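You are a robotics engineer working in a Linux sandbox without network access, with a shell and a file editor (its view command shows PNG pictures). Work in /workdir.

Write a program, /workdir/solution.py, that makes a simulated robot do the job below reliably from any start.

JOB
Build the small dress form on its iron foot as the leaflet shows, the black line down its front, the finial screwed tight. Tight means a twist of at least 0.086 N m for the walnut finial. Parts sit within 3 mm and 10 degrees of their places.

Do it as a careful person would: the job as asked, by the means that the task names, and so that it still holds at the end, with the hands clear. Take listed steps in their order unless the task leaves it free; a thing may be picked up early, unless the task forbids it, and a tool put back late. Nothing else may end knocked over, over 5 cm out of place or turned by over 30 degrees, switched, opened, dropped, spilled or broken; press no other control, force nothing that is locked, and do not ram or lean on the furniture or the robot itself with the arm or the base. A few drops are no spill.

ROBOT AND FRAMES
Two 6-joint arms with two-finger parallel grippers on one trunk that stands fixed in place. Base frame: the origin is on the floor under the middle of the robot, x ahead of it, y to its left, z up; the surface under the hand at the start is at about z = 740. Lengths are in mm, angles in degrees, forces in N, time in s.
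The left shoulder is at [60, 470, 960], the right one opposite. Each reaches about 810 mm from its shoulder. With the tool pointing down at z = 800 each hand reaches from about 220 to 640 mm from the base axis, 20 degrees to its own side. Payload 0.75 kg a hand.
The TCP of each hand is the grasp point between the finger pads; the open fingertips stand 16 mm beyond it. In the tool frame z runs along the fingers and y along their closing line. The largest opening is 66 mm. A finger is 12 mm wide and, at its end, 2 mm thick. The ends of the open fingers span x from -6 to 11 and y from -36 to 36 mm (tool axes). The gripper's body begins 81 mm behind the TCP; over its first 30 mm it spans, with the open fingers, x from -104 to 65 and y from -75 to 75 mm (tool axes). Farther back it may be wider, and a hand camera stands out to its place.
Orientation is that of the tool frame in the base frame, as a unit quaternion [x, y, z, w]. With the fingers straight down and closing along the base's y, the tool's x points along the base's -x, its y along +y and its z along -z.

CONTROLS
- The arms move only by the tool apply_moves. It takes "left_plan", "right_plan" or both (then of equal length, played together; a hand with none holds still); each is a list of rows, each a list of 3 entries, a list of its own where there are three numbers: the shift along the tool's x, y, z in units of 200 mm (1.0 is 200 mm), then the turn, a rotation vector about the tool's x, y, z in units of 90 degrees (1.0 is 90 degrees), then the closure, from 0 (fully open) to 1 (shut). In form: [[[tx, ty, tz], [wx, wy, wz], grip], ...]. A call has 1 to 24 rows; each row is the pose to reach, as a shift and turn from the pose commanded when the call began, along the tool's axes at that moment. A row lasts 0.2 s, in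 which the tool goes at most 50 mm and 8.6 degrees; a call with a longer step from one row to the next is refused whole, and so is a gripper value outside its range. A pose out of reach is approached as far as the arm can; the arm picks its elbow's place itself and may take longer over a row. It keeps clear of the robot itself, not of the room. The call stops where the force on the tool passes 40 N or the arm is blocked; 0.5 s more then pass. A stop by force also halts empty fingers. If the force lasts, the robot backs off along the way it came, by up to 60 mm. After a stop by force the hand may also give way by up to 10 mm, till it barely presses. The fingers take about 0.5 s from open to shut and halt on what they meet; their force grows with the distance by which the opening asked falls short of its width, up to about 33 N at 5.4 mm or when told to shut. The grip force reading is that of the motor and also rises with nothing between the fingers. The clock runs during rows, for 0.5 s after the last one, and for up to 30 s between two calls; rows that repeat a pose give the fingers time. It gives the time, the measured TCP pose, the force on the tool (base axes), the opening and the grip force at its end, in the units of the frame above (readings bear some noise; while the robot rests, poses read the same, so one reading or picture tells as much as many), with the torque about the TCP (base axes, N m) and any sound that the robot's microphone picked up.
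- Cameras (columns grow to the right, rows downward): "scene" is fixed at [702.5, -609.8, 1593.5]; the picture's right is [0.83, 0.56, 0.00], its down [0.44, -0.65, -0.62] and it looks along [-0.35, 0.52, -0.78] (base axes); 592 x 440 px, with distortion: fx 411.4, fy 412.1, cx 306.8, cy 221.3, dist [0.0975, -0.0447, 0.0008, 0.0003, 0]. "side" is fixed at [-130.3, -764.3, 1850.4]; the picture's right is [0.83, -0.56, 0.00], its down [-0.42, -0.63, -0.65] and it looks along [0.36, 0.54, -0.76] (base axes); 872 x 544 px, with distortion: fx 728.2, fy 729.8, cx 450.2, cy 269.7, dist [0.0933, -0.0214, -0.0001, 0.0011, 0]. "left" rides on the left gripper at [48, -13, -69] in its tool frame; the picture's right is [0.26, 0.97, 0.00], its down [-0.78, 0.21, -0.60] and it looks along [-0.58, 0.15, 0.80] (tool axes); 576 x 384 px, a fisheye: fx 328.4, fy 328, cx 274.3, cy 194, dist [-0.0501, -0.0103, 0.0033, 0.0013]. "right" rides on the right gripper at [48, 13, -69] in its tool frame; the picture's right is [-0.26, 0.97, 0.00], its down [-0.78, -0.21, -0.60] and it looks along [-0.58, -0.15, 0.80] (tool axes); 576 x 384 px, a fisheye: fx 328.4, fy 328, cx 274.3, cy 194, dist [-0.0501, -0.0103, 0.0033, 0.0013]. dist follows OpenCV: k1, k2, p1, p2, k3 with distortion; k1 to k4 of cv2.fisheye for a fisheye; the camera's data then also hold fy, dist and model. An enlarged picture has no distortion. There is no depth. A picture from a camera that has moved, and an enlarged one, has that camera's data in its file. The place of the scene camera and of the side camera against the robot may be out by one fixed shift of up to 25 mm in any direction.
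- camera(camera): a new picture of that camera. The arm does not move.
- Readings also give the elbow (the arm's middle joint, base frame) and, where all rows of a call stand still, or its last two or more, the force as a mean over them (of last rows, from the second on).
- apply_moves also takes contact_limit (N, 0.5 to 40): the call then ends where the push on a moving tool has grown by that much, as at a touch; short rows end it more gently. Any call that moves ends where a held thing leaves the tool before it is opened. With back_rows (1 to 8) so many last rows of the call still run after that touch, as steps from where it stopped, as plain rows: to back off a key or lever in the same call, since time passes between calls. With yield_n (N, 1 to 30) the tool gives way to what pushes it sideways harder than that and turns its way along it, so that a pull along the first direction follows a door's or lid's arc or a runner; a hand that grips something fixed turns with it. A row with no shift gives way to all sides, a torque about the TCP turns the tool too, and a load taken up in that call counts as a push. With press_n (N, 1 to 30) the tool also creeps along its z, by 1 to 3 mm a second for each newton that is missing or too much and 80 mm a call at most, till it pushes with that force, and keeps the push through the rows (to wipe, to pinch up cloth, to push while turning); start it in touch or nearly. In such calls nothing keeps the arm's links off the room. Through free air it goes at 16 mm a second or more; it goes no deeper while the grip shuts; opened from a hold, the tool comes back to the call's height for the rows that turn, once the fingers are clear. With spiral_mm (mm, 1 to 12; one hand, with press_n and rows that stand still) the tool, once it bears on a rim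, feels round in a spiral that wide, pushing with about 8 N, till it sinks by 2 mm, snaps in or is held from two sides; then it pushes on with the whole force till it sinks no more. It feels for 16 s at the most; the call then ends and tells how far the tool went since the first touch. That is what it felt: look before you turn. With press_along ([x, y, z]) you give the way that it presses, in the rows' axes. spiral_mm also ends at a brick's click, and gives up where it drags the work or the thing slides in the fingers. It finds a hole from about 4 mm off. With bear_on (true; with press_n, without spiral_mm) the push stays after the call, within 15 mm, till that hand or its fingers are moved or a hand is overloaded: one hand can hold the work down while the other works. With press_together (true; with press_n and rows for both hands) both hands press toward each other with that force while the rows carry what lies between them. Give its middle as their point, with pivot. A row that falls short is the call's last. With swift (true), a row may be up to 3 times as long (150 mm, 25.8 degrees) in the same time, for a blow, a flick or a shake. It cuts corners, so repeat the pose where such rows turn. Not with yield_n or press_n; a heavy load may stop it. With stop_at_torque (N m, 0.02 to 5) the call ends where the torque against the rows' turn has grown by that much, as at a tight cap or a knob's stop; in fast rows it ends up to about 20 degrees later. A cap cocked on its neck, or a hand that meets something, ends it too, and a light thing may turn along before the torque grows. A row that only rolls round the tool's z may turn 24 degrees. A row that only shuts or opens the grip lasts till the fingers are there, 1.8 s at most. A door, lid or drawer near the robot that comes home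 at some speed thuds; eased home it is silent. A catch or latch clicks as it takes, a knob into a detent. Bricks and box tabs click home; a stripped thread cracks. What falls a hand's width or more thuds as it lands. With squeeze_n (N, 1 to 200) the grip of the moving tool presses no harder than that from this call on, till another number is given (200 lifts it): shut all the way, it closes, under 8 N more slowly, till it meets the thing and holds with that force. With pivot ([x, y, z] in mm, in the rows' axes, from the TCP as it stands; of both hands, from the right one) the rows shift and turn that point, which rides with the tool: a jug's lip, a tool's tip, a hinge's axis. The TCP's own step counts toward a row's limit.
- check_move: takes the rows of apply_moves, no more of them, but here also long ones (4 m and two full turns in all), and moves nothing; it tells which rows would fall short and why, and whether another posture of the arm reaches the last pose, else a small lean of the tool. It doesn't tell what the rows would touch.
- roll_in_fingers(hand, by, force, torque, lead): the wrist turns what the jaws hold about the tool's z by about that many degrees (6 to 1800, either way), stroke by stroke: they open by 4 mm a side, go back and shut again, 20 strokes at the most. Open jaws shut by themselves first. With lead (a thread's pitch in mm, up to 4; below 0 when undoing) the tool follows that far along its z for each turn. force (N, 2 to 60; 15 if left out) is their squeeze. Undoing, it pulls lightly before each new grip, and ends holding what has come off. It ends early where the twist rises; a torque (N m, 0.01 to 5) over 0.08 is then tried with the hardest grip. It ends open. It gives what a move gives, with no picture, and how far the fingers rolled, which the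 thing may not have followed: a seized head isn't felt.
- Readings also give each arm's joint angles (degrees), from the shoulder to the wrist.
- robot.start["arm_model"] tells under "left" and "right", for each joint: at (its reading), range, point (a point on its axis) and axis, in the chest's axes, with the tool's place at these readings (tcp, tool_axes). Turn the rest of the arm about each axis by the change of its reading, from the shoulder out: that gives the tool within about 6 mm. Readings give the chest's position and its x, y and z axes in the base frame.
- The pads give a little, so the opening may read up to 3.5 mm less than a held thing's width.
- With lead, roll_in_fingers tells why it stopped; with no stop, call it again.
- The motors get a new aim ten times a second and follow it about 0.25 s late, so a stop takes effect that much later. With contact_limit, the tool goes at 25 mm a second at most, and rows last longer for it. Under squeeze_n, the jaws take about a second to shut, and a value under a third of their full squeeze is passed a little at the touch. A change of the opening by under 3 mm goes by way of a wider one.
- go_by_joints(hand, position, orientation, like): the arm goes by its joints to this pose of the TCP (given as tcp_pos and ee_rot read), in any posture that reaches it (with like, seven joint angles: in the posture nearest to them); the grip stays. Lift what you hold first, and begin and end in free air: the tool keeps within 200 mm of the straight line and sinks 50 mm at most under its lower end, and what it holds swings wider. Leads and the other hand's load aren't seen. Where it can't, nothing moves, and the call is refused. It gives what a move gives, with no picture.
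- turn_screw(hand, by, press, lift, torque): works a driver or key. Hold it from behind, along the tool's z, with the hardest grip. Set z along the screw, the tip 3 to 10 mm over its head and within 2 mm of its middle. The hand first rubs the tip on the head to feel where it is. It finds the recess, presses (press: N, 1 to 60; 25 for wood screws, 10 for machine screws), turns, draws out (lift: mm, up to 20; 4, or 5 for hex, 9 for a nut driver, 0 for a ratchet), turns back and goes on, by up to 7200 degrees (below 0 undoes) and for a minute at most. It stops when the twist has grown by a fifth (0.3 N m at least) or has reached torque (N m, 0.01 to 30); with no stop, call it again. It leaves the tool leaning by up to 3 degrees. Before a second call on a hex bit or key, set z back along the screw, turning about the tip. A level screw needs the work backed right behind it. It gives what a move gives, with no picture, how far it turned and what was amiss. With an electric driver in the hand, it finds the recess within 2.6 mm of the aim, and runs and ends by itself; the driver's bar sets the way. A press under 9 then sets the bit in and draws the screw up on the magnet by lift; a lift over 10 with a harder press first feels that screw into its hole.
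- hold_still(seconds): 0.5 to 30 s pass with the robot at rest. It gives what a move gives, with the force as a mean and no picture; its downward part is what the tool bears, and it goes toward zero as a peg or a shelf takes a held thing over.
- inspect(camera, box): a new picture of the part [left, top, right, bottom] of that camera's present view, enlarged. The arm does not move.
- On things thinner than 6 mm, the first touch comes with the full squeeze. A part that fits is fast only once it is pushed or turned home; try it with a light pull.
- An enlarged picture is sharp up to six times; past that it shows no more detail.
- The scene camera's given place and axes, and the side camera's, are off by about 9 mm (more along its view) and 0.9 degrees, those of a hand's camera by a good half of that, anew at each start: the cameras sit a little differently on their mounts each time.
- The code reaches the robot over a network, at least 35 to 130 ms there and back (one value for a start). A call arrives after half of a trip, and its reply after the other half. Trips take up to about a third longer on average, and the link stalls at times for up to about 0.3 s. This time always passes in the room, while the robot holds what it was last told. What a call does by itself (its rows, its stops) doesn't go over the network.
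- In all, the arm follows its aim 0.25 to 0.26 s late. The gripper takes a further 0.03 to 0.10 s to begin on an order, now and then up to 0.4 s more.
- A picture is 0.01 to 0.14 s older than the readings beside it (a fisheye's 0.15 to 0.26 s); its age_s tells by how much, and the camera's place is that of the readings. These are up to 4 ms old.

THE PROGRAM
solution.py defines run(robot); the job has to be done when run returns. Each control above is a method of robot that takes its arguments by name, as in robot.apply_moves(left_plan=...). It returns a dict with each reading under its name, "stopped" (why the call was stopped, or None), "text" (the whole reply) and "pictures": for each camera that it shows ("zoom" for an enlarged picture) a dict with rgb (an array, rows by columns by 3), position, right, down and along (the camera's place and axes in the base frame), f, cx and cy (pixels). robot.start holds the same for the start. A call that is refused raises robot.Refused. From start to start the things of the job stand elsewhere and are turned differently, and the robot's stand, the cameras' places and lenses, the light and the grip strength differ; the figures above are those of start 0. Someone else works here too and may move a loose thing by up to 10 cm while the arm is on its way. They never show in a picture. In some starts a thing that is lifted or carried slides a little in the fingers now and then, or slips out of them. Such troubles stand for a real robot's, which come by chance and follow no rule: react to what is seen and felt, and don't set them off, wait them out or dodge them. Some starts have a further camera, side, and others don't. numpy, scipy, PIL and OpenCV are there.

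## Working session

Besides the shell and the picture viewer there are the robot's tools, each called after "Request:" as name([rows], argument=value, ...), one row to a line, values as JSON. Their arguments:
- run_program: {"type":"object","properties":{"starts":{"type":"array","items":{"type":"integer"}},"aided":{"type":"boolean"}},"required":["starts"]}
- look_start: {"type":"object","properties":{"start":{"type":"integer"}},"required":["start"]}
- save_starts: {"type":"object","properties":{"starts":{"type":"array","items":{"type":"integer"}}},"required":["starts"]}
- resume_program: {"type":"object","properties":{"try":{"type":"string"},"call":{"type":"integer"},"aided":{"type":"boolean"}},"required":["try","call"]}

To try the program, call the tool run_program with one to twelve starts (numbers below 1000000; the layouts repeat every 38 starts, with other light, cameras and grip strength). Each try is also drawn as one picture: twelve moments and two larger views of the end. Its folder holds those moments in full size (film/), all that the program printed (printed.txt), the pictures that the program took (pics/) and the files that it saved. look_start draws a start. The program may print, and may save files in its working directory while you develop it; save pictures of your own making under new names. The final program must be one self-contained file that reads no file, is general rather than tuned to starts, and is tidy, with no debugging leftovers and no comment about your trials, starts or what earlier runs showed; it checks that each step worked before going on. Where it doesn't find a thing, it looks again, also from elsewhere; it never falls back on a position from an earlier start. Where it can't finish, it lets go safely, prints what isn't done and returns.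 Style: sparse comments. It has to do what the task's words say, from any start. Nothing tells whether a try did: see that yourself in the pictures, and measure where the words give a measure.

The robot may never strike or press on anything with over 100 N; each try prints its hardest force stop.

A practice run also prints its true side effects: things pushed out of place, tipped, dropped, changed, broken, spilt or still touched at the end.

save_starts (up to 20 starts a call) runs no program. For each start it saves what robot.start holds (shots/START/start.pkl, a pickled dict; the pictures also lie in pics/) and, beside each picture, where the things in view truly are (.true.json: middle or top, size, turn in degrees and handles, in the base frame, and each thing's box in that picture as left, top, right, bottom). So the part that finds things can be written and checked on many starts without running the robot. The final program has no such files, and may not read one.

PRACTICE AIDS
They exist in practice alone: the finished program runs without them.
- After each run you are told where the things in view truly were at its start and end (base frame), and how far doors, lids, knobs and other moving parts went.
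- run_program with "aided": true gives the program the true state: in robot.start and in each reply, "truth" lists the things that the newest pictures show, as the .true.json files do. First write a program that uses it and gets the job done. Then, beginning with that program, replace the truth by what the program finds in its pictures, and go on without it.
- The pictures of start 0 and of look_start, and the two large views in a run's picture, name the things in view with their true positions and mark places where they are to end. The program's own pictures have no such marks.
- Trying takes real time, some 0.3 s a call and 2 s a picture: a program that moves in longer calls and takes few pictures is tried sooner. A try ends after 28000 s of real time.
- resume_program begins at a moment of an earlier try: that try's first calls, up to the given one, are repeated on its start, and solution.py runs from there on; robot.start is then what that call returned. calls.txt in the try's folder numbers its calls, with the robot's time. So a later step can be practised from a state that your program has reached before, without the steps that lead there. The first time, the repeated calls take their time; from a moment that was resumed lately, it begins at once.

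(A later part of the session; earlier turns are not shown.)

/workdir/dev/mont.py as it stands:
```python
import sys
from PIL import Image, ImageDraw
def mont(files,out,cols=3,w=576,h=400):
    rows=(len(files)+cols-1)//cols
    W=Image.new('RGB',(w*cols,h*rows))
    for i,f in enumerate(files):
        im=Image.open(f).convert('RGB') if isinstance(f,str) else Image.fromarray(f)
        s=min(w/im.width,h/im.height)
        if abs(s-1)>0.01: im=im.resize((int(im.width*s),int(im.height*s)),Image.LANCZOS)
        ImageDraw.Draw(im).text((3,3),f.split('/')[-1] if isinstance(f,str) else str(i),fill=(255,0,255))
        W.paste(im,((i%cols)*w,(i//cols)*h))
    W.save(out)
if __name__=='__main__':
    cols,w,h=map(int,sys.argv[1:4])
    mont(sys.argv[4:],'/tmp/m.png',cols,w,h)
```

Request:
run_program(starts=[0,1,2,4,6,7,9,10,11,13,14,17])

```text
start 0: the program ran to its end; ended at 131 s after 80 calls; force stops 0; side effects: none; picture: runs/006_start0/film.png
truly, at the start (base frame, mm): black iron foot middle [522.0, -60.0, 763.0], turned -90.0 degrees; walnut column middle [375.0, 62.0, 781.0], turned 30.0 degrees; walnut hem plate middle [406.0, 267.0, 760.0], turned 85.0 degrees; linen hem section middle [433.0, -435.0, 765.0], turned 43.0 degrees; linen hip section middle [480.0, 83.0, 765.0], turned -113.0 degrees; linen belly section middle [578.0, -378.0, 765.0], turned 178.0 degrees; linen waist section middle [315.0, 297.0, 765.0], turned 48.0 degrees; linen rib section middle [597.0, -228.0, 765.0], turned -24.0 degrees; linen bust section middle [306.0, 53.0, 765.0], turned 85.0 degrees; linen shoulder section middle [353.0, -269.0, 765.0], turned -22.0 degrees; linen neck middle [551.0, -305.0, 769.0], turned 177.0 degrees; silver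 neck ring middle [373.0, -58.0, 754.0], turned -175.0 degrees; walnut finial middle [427.0, -23.0, 761.0], turned 56.0 degrees; dress form work board middle [462.0, -60.0, 744.0], turned -90.0 degrees
truly, at the end (base frame, mm): black iron foot middle [522.0, -60.0, 763.0], turned -90.0 degrees; walnut column middle [375.0, 62.0, 781.0], turned 30.0 degrees; walnut hem plate middle [406.0, 267.0, 760.0], turned 85.0 degrees; linen hem section middle [433.0, -435.0, 765.0], turned 43.0 degrees; linen hip section middle [480.0, 83.0, 765.0], turned -113.0 degrees; linen belly section middle [578.0, -378.0, 765.0], turned 178.0 degrees; linen waist section middle [315.0, 298.0, 765.0], turned 48.0 degrees; linen rib section middle [594.0, -226.0, 765.0], turned -23.0 degrees; linen bust section middle [306.0, 53.0, 765.0], turned 85.0 degrees; linen shoulder section middle [354.0, -265.0, 765.0], turned -22.0 degrees; linen neck middle [473.0, -315.0, 769.0], turned 176.0 degrees; silver neck ring middle [373.0, -58.0, 754.0], turned -175.0 degrees; walnut finial middle [425.0, -20.0, 761.0], turned 61.0 degrees; dress form work board middle [462.0, -60.0, 744.0], turned -90.0 degrees
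neck 0.0 25.4 [ 551.  -307.7  765.2]
0.0
rib 48.1 32.9 [ 595.9 -229.3  768.8]
48.1
finial 24.4 33.0 [426.1 -22.1 765.7]
24.4
shoulder 48.6 32.7 [ 353.7 -270.9  765.4]
48.6

start 1: the program ran to its end; ended at 37 s after 42 calls; force stops 0; side effects: none; picture: runs/006_start1/film.png
truly, at the start (base frame, mm): black iron foot middle [504.0, -142.0, 763.0], turned -107.0 degrees; walnut column middle [319.0, -52.0, 781.0], turned 8.0 degrees; walnut hem plate middle [335.0, 197.0, 760.0], turned -118.0 degrees; linen hem section middle [376.0, -558.0, 763.0], turned -36.0 degrees; linen hip section middle [314.0, 73.0, 765.0], turned 81.0 degrees; linen belly section middle [494.0, -522.0, 765.0], turned 50.0 degrees; linen waist section middle [428.0, 247.0, 763.0], turned 50.0 degrees; linen rib section middle [304.0, -285.0, 765.0], turned -45.0 degrees; linen bust section middle [545.0, 149.0, 765.0], turned 37.0 degrees; linen shoulder section middle [518.0, -317.0, 765.0], turned -126.0 degrees; linen neck middle [581.0, -442.0, 769.0], turned 39.0 degrees; silver neck ring middle [401.0, 13.0, 754.0], turned -73.0 degrees; walnut finial middle [345.0, -94.0, 761.0], turned -173.0 degrees; dress form work board middle [423.0, -155.0, 744.0], turned -89.0 degrees; dress form leaflet middle [752.0, -131.0, 873.0], turned -79.0 degrees
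truly, at the end (base frame, mm): black iron foot middle [504.0, -142.0, 763.0], turned -107.0 degrees; walnut column middle [319.0, -52.0, 781.0], turned 8.0 degrees; walnut hem plate middle [335.0, 197.0, 760.0], turned -118.0 degrees; linen hem section middle [376.0, -558.0, 763.0], turned -36.0 degrees; linen hip section middle [314.0, 73.0, 765.0], turned 81.0 degrees; linen belly section middle [494.0, -522.0, 765.0], turned 50.0 degrees; linen waist section middle [428.0, 247.0, 763.0], turned 50.0 degrees; linen rib section middle [304.0, -285.0, 765.0], turned -45.0 degrees; linen bust section middle [545.0, 149.0, 765.0], turned 37.0 degrees; linen shoulder section middle [518.0, -317.0, 765.0], turned -126.0 degrees; linen neck middle [581.0, -442.0, 769.0], turned 39.0 degrees; silver neck ring middle [401.0, 13.0, 754.0], turned -73.0 degrees; walnut finial middle [345.0, -94.0, 761.0], turned -173.0 degrees; dress form work board middle [423.0, -155.0, 744.0], turned -89.0 degrees; dress form leaflet middle [752.0, -131.0, 873.0], turned -79.0 degrees

start 2: the program ran to its end; ended at 39 s after 42 calls; force stops 0; side effects: none; picture: runs/006_start2/film.png
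truly, at the start (base frame, mm): black iron foot middle [461.0, -71.0, 763.0], turned 179.0 degrees; walnut column middle [365.0, 277.0, 781.0], turned -121.0 degrees; walnut hem plate middle [251.0, 143.0, 760.0], turned -86.0 degrees; linen hem section middle [531.0, -186.0, 765.0], turned -157.0 degrees; linen hip section middle [451.0, 265.0, 765.0], turned 99.0 degrees; linen belly section middle [353.0, -139.0, 765.0], turned 93.0 degrees; linen waist section middle [326.0, 349.0, 762.0], turned -80.0 degrees; linen rib section middle [288.0, -272.0, 765.0], turned -144.0 degrees; linen bust section middle [413.0, 107.0, 765.0], turned 75.0 degrees; linen shoulder section middle [351.0, -378.0, 765.0], turned 79.0 degrees; linen neck middle [545.0, -344.0, 769.0], turned 35.0 degrees; silver neck ring middle [593.0, 48.0, 745.0], turned 113.0 degrees; walnut finial middle [293.0, -14.0, 761.0], turned -87.0 degrees; dress form work board middle [410.0, -58.0, 744.0], turned -87.0 degrees
truly, at the end (base frame, mm): black iron foot middle [461.0, -71.0, 763.0], turned 179.0 degrees; walnut column middle [365.0, 277.0, 781.0], turned -121.0 degrees; walnut hem plate middle [251.0, 143.0, 760.0], turned -86.0 degrees; linen hem section middle [531.0, -186.0, 765.0], turned -157.0 degrees; linen hip section middle [451.0, 265.0, 765.0], turned 99.0 degrees; linen belly section middle [353.0, -139.0, 765.0], turned 93.0 degrees; linen waist section middle [326.0, 349.0, 762.0], turned -80.0 degrees; linen rib section middle [288.0, -272.0, 765.0], turned -144.0 degrees; linen bust section middle [413.0, 107.0, 765.0], turned 75.0 degrees; linen shoulder section middle [351.0, -378.0, 765.0], turned 79.0 degrees; linen neck middle [545.0, -344.0, 769.0], turned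 35.0 degrees; silver neck ring middle [593.0, 48.0, 745.0], turned 113.0 degrees; walnut finial middle [293.0, -14.0, 761.0], turned -87.0 degrees; dress form work board middle [410.0, -58.0, 744.0], turned -87.0 degrees; dress form leaflet middle [758.0, -48.0, 873.0], turned -82.0 degrees

start 4: the program ran to its end; ended at 39 s after 42 calls; force stops 0; side effects: none; picture: runs/006_start4/film.png
truly, at the start (base frame, mm): black iron foot middle [569.0, -7.0, 763.0], turned 69.0 degrees; walnut column middle [404.0, 95.0, 781.0], turned 97.0 degrees; walnut hem plate middle [385.0, 228.0, 760.0], turned 86.0 degrees; linen hem section middle [349.0, -335.0, 765.0], turned -106.0 degrees; linen hip section middle [576.0, 247.0, 765.0], turned -178.0 degrees; linen belly section middle [624.0, -203.0, 765.0], turned -79.0 degrees; linen waist section middle [482.0, 381.0, 765.0], turned -169.0 degrees; linen rib section middle [328.0, -149.0, 765.0], turned -142.0 degrees; linen bust section middle [321.0, 127.0, 765.0], turned 101.0 degrees; linen shoulder section middle [491.0, -147.0, 765.0], turned -102.0 degrees; linen neck middle [501.0, -318.0, 769.0], turned -12.0 degrees; silver neck ring middle [299.0, 265.0, 753.0], turned -83.0 degrees; walnut finial middle [425.0, 48.0, 761.0], turned -29.0 degrees; dress form work board middle [463.0, -2.0, 744.0], turned -91.0 degrees
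truly, at the end (base frame, mm): black iron foot middle [569.0, -7.0, 763.0], turned 69.0 degrees; walnut column middle [404.0, 95.0, 781.0], turned 97.0 degrees; walnut hem plate middle [385.0, 228.0, 760.0], turned 86.0 degrees; linen hem section middle [349.0, -335.0, 765.0], turned -106.0 degrees; linen hip section middle [576.0, 247.0, 765.0], turned -178.0 degrees; linen belly section middle [624.0, -203.0, 765.0], turned -79.0 degrees; linen waist section middle [482.0, 381.0, 765.0], turned -169.0 degrees; linen rib section middle [328.0, -149.0, 765.0], turned -142.0 degrees; linen bust section middle [321.0, 127.0, 765.0], turned 101.0 degrees; linen shoulder section middle [491.0, -147.0, 765.0], turned -102.0 degrees; linen neck middle [501.0, -318.0, 769.0], turned -12.0 degrees; silver neck ring middle [299.0, 265.0, 753.0], turned -83.0 degrees; walnut finial middle [425.0, 48.0, 761.0], turned -29.0 degrees; dress form work board middle [463.0, -2.0, 744.0], turned -91.0 degrees; dress form leaflet middle [800.0, -90.0, 873.0], turned -86.0 degrees

start 6: the program crashed; ended at 1 s after 11 calls; force stops 0; side effects: none; picture: runs/006_start6/film.png
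truly, at the start (base frame, mm): black iron foot middle [522.0, -160.0, 763.0], turned -90.0 degrees; walnut column middle [425.0, -77.0, 781.0], turned -18.0 degrees; walnut hem plate middle [581.0, 123.0, 760.0], turned -74.0 degrees; linen hem section middle [333.0, -448.0, 765.0], turned -70.0 degrees; linen hip section middle [450.0, 103.0, 765.0], turned 119.0 degrees; linen belly section middle [417.0, -229.0, 765.0], turned -91.0 degrees; linen waist section middle [406.0, 241.0, 763.0], turned 11.0 degrees; linen rib section middle [512.0, -540.0, 765.0], turned 67.0 degrees; linen bust section middle [540.0, -26.0, 765.0], turned 136.0 degrees; linen shoulder section middle [366.0, -571.0, 761.0], turned 2.0 degrees; linen neck middle [417.0, -449.0, 769.0], turned -14.0 degrees; silver neck ring middle [519.0, -281.0, 754.0], turned 168.0 degrees; walnut finial middle [356.0, -129.0, 761.0], turned 36.0 degrees; dress form work board middle [462.0, -160.0, 744.0], turned -90.0 degrees
truly, at the end (base frame, mm): black iron foot middle [522.0, -160.0, 763.0], turned -90.0 degrees; walnut column middle [425.0, -77.0, 781.0], turned -18.0 degrees; walnut hem plate middle [581.0, 123.0, 760.0], turned -74.0 degrees; linen hem section middle [333.0, -448.0, 765.0], turned -70.0 degrees; linen hip section middle [450.0, 103.0, 765.0], turned 119.0 degrees; linen belly section middle [417.0, -229.0, 765.0], turned -91.0 degrees; linen waist section middle [406.0, 241.0, 763.0], turned 11.0 degrees; linen rib section middle [512.0, -540.0, 765.0], turned 67.0 degrees; linen bust section middle [540.0, -26.0, 765.0], turned 136.0 degrees; linen shoulder section middle [366.0, -571.0, 761.0], turned 2.0 degrees; linen neck middle [417.0, -449.0, 769.0], turned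 -14.0 degrees; silver neck ring middle [519.0, -281.0, 754.0], turned 168.0 degrees; walnut finial middle [356.0, -129.0, 761.0], turned 36.0 degrees; dress form work board middle [462.0, -160.0, 744.0], turned -90.0 degrees
Traceback (most recent call last):
  File "solution.py", line 132, in run
    both(pose(down(170,-33),[430,y,1070]),pose(down(190,-33),[430,-y,1070]))
    ~~~~^^^^^^^^^^^^^^^^^^^^^^^^^^^^^^^^^^^^^^^^^^^^^^^^^^^^^^^^^^^^^^^^^^^^
  File "solution.py", line 106, in both
    g.L.joint(TL); g.R.joint(TR)
    ~~~~~~~~~^^^^
  File "solution.py", line 65, in joint
    Ts = [self.fk(qa + (qb - qa) * k / n) for k in range(n + 1)]
                        ~~~^~~~
TypeError: unsupported operand type(s) for -: 'float' and 'NoneType'

start 7: the program ran to its end; ended at 41 s after 42 calls; force stops 0; side effects: none; picture: runs/006_start7/film.png
truly, at the start (base frame, mm): black iron foot middle [501.0, 62.0, 763.0], turned -9.0 degrees; walnut column middle [453.0, 440.0, 781.0], turned 10.0 degrees; walnut hem plate middle [589.0, 180.0, 760.0], turned 0.0 degrees; linen hem section middle [335.0, -283.0, 765.0], turned 8.0 degrees; linen hip section middle [478.0, 354.0, 765.0], turned -177.0 degrees; linen belly section middle [529.0, -122.0, 765.0], turned 159.0 degrees; linen waist section middle [341.0, 334.0, 765.0], turned 151.0 degrees; linen rib section middle [462.0, -318.0, 763.0], turned -20.0 degrees; linen bust section middle [600.0, 305.0, 765.0], turned 21.0 degrees; linen shoulder section middle [355.0, -82.0, 765.0], turned 170.0 degrees; linen neck middle [474.0, -194.0, 769.0], turned 146.0 degrees; silver neck ring middle [324.0, -195.0, 754.0], turned 66.0 degrees; walnut finial middle [350.0, 143.0, 761.0],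 turned -94.0 degrees; dress form work board middle [461.0, 84.0, 744.0], turned -94.0 degrees
truly, at the end (base frame, mm): black iron foot middle [501.0, 62.0, 763.0], turned -9.0 degrees; walnut column middle [453.0, 440.0, 781.0], turned 10.0 degrees; walnut hem plate middle [589.0, 180.0, 760.0], turned 0.0 degrees; linen hem section middle [335.0, -283.0, 765.0], turned 8.0 degrees; linen hip section middle [478.0, 354.0, 765.0], turned -177.0 degrees; linen belly section middle [529.0, -122.0, 765.0], turned 159.0 degrees; linen waist section middle [341.0, 334.0, 765.0], turned 151.0 degrees; linen rib section middle [462.0, -318.0, 763.0], turned -20.0 degrees; linen bust section middle [600.0, 305.0, 765.0], turned 21.0 degrees; linen shoulder section middle [355.0, -82.0, 765.0], turned 170.0 degrees; linen neck middle [474.0, -194.0, 769.0], turned 146.0 degrees; silver neck ring middle [324.0, -195.0, 754.0], turned 66.0 degrees; walnut finial middle [350.0, 143.0, 761.0], turned -94.0 degrees; dress form work board middle [461.0, 84.0, 744.0], turned -94.0 degrees

start 9: the program ran to its end; ended at 37 s after 42 calls; force stops 0; side effects: none; picture: runs/006_start9/film.png
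truly, at the start (base frame, mm): black iron foot middle [522.0, 40.0, 763.0], turned -90.0 degrees; walnut column middle [554.0, 342.0, 781.0], turned 13.0 degrees; walnut hem plate middle [601.0, 219.0, 760.0], turned 150.0 degrees; linen hem section middle [390.0, -242.0, 765.0], turned -99.0 degrees; linen hip section middle [447.0, 326.0, 765.0], turned -97.0 degrees; linen belly section middle [485.0, -173.0, 765.0], turned 124.0 degrees; linen waist section middle [336.0, 346.0, 765.0], turned 57.0 degrees; linen rib section middle [561.0, -292.0, 765.0], turned -91.0 degrees; linen bust section middle [363.0, 190.0, 765.0], turned -149.0 degrees; linen shoulder section middle [330.0, -77.0, 765.0], turned 112.0 degrees; linen neck middle [367.0, -383.0, 752.0], turned -178.0 degrees; silver neck ring middle [458.0, 150.0, 754.0], turned -146.0 degrees; walnut finial middle [371.0, 103.0, 761.0], turned -63.0 degrees; dress form work board middle [462.0, 40.0, 744.0], turned -90.0 degrees
truly, at the end (base frame, mm): black iron foot middle [522.0, 40.0, 763.0], turned -90.0 degrees; walnut column middle [554.0, 342.0, 781.0], turned 13.0 degrees; walnut hem plate middle [601.0, 219.0, 760.0], turned 150.0 degrees; linen hem section middle [390.0, -242.0, 765.0], turned -99.0 degrees; linen hip section middle [447.0, 326.0, 765.0], turned -97.0 degrees; linen belly section middle [485.0, -173.0, 765.0], turned 124.0 degrees; linen waist section middle [336.0, 346.0, 765.0], turned 57.0 degrees; linen rib section middle [561.0, -292.0, 765.0], turned -91.0 degrees; linen bust section middle [363.0, 190.0, 765.0], turned -149.0 degrees; linen shoulder section middle [330.0, -77.0, 765.0], turned 112.0 degrees; linen neck middle [367.0, -383.0, 752.0], turned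 -178.0 degrees; silver neck ring middle [458.0, 150.0, 754.0], turned -146.0 degrees; walnut finial middle [371.0, 103.0, 761.0], turned -63.0 degrees; dress form work board middle [462.0, 40.0, 744.0], turned -90.0 degrees

start 10: the program crashed; ended at 8 s after 13 calls; force stops 0; side effects: none; picture: runs/006_start10/film.png
truly, at the start (base frame, mm): black iron foot middle [558.0, 284.0, 763.0], turned 13.0 degrees; walnut column middle [660.0, 428.0, 754.0], turned 89.0 degrees; walnut hem plate middle [448.0, 612.0, 760.0], turned 30.0 degrees; linen hem section middle [418.0, -96.0, 765.0], turned 26.0 degrees; linen hip section middle [502.0, 411.0, 765.0], turned 12.0 degrees; linen belly section middle [563.0, 18.0, 765.0], turned -13.0 degrees; linen waist section middle [319.0, 327.0, 765.0], turned 126.0 degrees; linen rib section middle [362.0, 180.0, 765.0], turned 0.0 degrees; linen bust section middle [571.0, 535.0, 765.0], turned 178.0 degrees; linen shoulder section middle [584.0, 152.0, 765.0], turned 41.0 degrees; linen neck middle [328.0, -23.0, 769.0], turned 18.0 degrees; silver neck ring middle [436.0, 206.0, 754.0], turned 109.0 degrees; walnut finial middle [431.0, 340.0, 761.0], turned -77.0 degrees; dress form work board middle [462.0, 290.0, 744.0], turned -90.0 degrees
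truly, at the end (base frame, mm): black iron foot middle [558.0, 284.0, 763.0], turned 13.0 degrees; walnut column middle [660.0, 428.0, 754.0], turned 89.0 degrees; walnut hem plate middle [448.0, 612.0, 760.0], turned 30.0 degrees; linen hem section middle [418.0, -96.0, 765.0], turned 26.0 degrees; linen hip section middle [502.0, 411.0, 765.0], turned 12.0 degrees; linen belly section middle [563.0, 18.0, 765.0], turned -13.0 degrees; linen waist section middle [319.0, 327.0, 765.0], turned 126.0 degrees; linen rib section middle [362.0, 180.0, 765.0], turned 0.0 degrees; linen bust section middle [571.0, 535.0, 765.0], turned 178.0 degrees; linen shoulder section middle [584.0, 152.0, 765.0], turned 41.0 degrees; linen neck middle [328.0, -23.0, 769.0], turned 18.0 degrees; silver neck ring middle [436.0, 206.0, 754.0], turned 109.0 degrees; walnut finial middle [431.0, 340.0, 761.0], turned -77.0 degrees; dress form work board middle [462.0, 290.0, 744.0], turned -90.0 degrees; dress form leaflet middle [782.0, 202.0, 873.0], turned -85.0 degrees
Traceback (most recent call last):
  File "solution.py", line 132, in run
    both(pose(down(170,-33),[430,y,1070]),pose(down(190,-33),[430,-y,1070]))
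    ~~~~^^^^^^^^^^^^^^^^^^^^^^^^^^^^^^^^^^^^^^^^^^^^^^^^^^^^^^^^^^^^^^^^^^^^
  File "solution.py", line 106, in both
    g.L.joint(TL); g.R.joint(TR)
                   ~~~~~~~~~^^^^
  File "solution.py", line 65, in joint
    Ts = [self.fk(qa + (qb - qa) * k / n) for k in range(n + 1)]
                        ~~~^~~~
TypeError: unsupported operand type(s) for -: 'float' and 'NoneType'

start 11: the program ran to its end; ended at 37 s after 42 calls; force stops 0; side effects: none; picture: runs/006_start11/film.png
truly, at the start (base frame, mm): black iron foot middle [514.0, -38.0, 763.0], turned -89.0 degrees; walnut column middle [474.0, 280.0, 781.0], turned -77.0 degrees; walnut hem plate middle [462.0, 97.0, 760.0], turned 103.0 degrees; linen hem section middle [322.0, -394.0, 765.0], turned 131.0 degrees; linen hip section middle [371.0, 147.0, 765.0], turned -108.0 degrees; linen belly section middle [543.0, -356.0, 765.0], turned 11.0 degrees; linen waist section middle [381.0, 304.0, 765.0], turned 140.0 degrees; linen rib section middle [363.0, -184.0, 765.0], turned 47.0 degrees; linen bust section middle [578.0, 254.0, 765.0], turned -149.0 degrees; linen shoulder section middle [464.0, -199.0, 765.0], turned -116.0 degrees; linen neck middle [591.0, -177.0, 769.0], turned 79.0 degrees; silver neck ring middle [297.0, -43.0, 754.0], turned 123.0 degrees; walnut finial middle [321.0, 24.0, 761.0], turned 77.0 degrees; dress form work board middle [454.0, -38.0, 744.0], turned -89.0 degrees; dress form leaflet middle [771.0, -123.0, 873.0], turned -100.0 degrees
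truly, at the end (base frame, mm): black iron foot middle [514.0, -38.0, 763.0], turned -89.0 degrees; walnut column middle [474.0, 280.0, 781.0], turned -77.0 degrees; walnut hem plate middle [462.0, 97.0, 760.0], turned 103.0 degrees; linen hem section middle [322.0, -394.0, 765.0], turned 131.0 degrees; linen hip section middle [371.0, 147.0, 765.0], turned -108.0 degrees; linen belly section middle [543.0, -356.0, 765.0], turned 11.0 degrees; linen waist section middle [381.0, 304.0, 765.0], turned 140.0 degrees; linen rib section middle [363.0, -184.0, 765.0], turned 47.0 degrees; linen bust section middle [578.0, 254.0, 765.0], turned -149.0 degrees; linen shoulder section middle [464.0, -199.0, 765.0], turned -116.0 degrees; linen neck middle [591.0, -177.0, 769.0], turned 79.0 degrees; silver neck ring middle [297.0, -43.0, 754.0], turned 123.0 degrees; walnut finial middle [321.0, 24.0, 761.0], turned 77.0 degrees; dress form work board middle [454.0, -38.0, 744.0], turned -89.0 degrees; dress form leaflet middle [771.0, -123.0, 873.0], turned -100.0 degrees

start 13: the program ran to its end; ended at 40 s after 42 calls; force stops 0; side effects: none; picture: runs/006_start13/film.png
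truly, at the start (base frame, mm): black iron foot middle [522.0, -110.0, 763.0], turned -90.0 degrees; walnut column middle [300.0, 164.0, 781.0], turned -156.0 degrees; walnut hem plate middle [472.0, 288.0, 758.0], turned 148.0 degrees; linen hem section middle [350.0, -229.0, 765.0], turned -165.0 degrees; linen hip section middle [499.0, 181.0, 765.0], turned -92.0 degrees; linen belly section middle [626.0, -305.0, 765.0], turned -98.0 degrees; linen waist section middle [606.0, 171.0, 765.0], turned 105.0 degrees; linen rib section middle [540.0, -388.0, 765.0], turned 67.0 degrees; linen bust section middle [351.0, 68.0, 765.0], turned 45.0 degrees; linen shoulder section middle [525.0, -227.0, 765.0], turned -165.0 degrees; linen neck middle [488.0, -558.0, 760.0], turned -62.0 degrees; silver neck ring middle [304.0, -414.0, 754.0], turned -15.0 degrees; walnut finial middle [347.0, -60.0, 761.0], turned -90.0 degrees; dress form work board middle [462.0, -110.0, 744.0], turned -90.0 degrees
truly, at the end (base frame, mm): black iron foot middle [522.0, -110.0, 763.0], turned -90.0 degrees; walnut column middle [300.0, 164.0, 781.0], turned -156.0 degrees; walnut hem plate middle [472.0, 288.0, 758.0], turned 148.0 degrees; linen hem section middle [350.0, -229.0, 765.0], turned -165.0 degrees; linen hip section middle [499.0, 181.0, 765.0], turned -92.0 degrees; linen belly section middle [626.0, -305.0, 765.0], turned -98.0 degrees; linen waist section middle [606.0, 171.0, 765.0], turned 105.0 degrees; linen rib section middle [540.0, -388.0, 765.0], turned 67.0 degrees; linen bust section middle [351.0, 68.0, 765.0], turned 45.0 degrees; linen shoulder section middle [525.0, -227.0, 765.0], turned -165.0 degrees; linen neck middle [488.0, -558.0, 760.0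], turned -62.0 degrees; silver neck ring middle [304.0, -414.0, 754.0], turned -15.0 degrees; walnut finial middle [347.0, -60.0, 761.0], turned -90.0 degrees; dress form work board middle [462.0, -110.0, 744.0], turned -90.0 degrees; dress form leaflet middle [811.0, -117.0, 873.0], turned -85.0 degrees

start 14: the program ran to its end; ended at 37 s after 42 calls; force stops 0; side effects: none; picture: runs/006_start14/film.png
truly, at the start (base frame, mm): black iron foot middle [504.0, 38.0, 763.0], turned -90.0 degrees; walnut column middle [543.0, 302.0, 781.0], turned -117.0 degrees; walnut hem plate middle [449.0, 165.0, 760.0], turned -156.0 degrees; linen hem section middle [384.0, -365.0, 763.0], turned -130.0 degrees; linen hip section middle [312.0, 207.0, 765.0], turned -78.0 degrees; linen belly section middle [599.0, -205.0, 765.0], turned -176.0 degrees; linen waist section middle [335.0, 387.0, 765.0], turned 83.0 degrees; linen rib section middle [325.0, -108.0, 765.0], turned 97.0 degrees; linen bust section middle [532.0, 390.0, 765.0], turned -157.0 degrees; linen shoulder section middle [452.0, -179.0, 765.0], turned -79.0 degrees; linen neck middle [539.0, -310.0, 769.0], turned 12.0 degrees; silver neck ring middle [308.0, -39.0, 754.0], turned 87.0 degrees; walnut finial middle [392.0, 90.0, 761.0], turned -143.0 degrees; dress form work board middle [444.0, 38.0, 744.0], turned -90.0 degrees; dress form leaflet middle [774.0, 142.0, 873.0], turned -99.0 degrees
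truly, at the end (base frame, mm): black iron foot middle [504.0, 38.0, 763.0], turned -90.0 degrees; walnut column middle [543.0, 302.0, 781.0], turned -117.0 degrees; walnut hem plate middle [449.0, 165.0, 760.0], turned -156.0 degrees; linen hem section middle [384.0, -365.0, 763.0], turned -130.0 degrees; linen hip section middle [312.0, 207.0, 765.0], turned -78.0 degrees; linen belly section middle [599.0, -205.0, 765.0], turned -176.0 degrees; linen waist section middle [335.0, 387.0, 765.0], turned 83.0 degrees; linen rib section middle [325.0, -108.0, 765.0], turned 97.0 degrees; linen bust section middle [532.0, 390.0, 765.0], turned -157.0 degrees; linen shoulder section middle [452.0, -179.0, 765.0], turned -79.0 degrees; linen neck middle [539.0, -310.0, 769.0], turned 12.0 degrees; silver neck ring middle [308.0, -39.0, 754.0], turned 87.0 degrees; walnut finial middle [392.0, 90.0, 761.0], turned -143.0 degrees; dress form work board middle [444.0, 38.0, 744.0], turned -90.0 degrees

start 17: the program ran to its end; ended at 37 s after 42 calls; force stops 0; side effects: none; picture: runs/006_start17/film.png
truly, at the start (base frame, mm): black iron foot middle [534.0, 5.0, 763.0], turned -39.0 degrees; walnut column middle [563.0, 138.0, 781.0], turned -103.0 degrees; walnut hem plate middle [564.0, 276.0, 760.0], turned 151.0 degrees; linen hem section middle [361.0, -369.0, 765.0], turned 87.0 degrees; linen hip section middle [433.0, 212.0, 765.0], turned -94.0 degrees; linen belly section middle [547.0, -152.0, 765.0], turned 78.0 degrees; linen waist section middle [311.0, 376.0, 765.0], turned 159.0 degrees; linen rib section middle [398.0, -141.0, 765.0], turned 55.0 degrees; linen bust section middle [429.0, 379.0, 765.0], turned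 -6.0 degrees; linen shoulder section middle [610.0, -287.0, 765.0], turned -156.0 degrees; linen neck middle [358.0, -277.0, 769.0], turned 109.0 degrees; silver neck ring middle [336.0, 101.0, 754.0], turned 80.0 degrees; walnut finial middle [349.0, 43.0, 761.0], turned -89.0 degrees; dress form work board middle [465.0, -4.0, 744.0], turned -89.0 degrees
truly, at the end (base frame, mm): black iron foot middle [534.0, 5.0, 763.0], turned -39.0 degrees; walnut column middle [563.0, 138.0, 781.0], turned -103.0 degrees; walnut hem plate middle [564.0, 276.0, 760.0], turned 151.0 degrees; linen hem section middle [361.0, -369.0, 765.0], turned 87.0 degrees; linen hip section middle [433.0, 212.0, 765.0], turned -94.0 degrees; linen belly section middle [547.0, -152.0, 765.0], turned 78.0 degrees; linen waist section middle [311.0, 376.0, 765.0], turned 159.0 degrees; linen rib section middle [398.0, -141.0, 765.0], turned 55.0 degrees; linen bust section middle [429.0, 379.0, 765.0], turned -6.0 degrees; linen shoulder section middle [610.0, -287.0, 765.0], turned -156.0 degrees; linen neck middle [358.0, -277.0, 769.0], turned 109.0 degrees; silver neck ring middle [336.0, 101.0, 754.0], turned 80.0 degrees; walnut finial middle [349.0, 43.0, 761.0], turned -89.0 degrees; dress form work board middle [465.0, -4.0, 744.0], turned -89.0 degrees
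```

```bash
cd /workdir; python3 dev/mont.py 7 280 280 runs/006_start0/pics/*zoom.png
```

```text
(no output)
```

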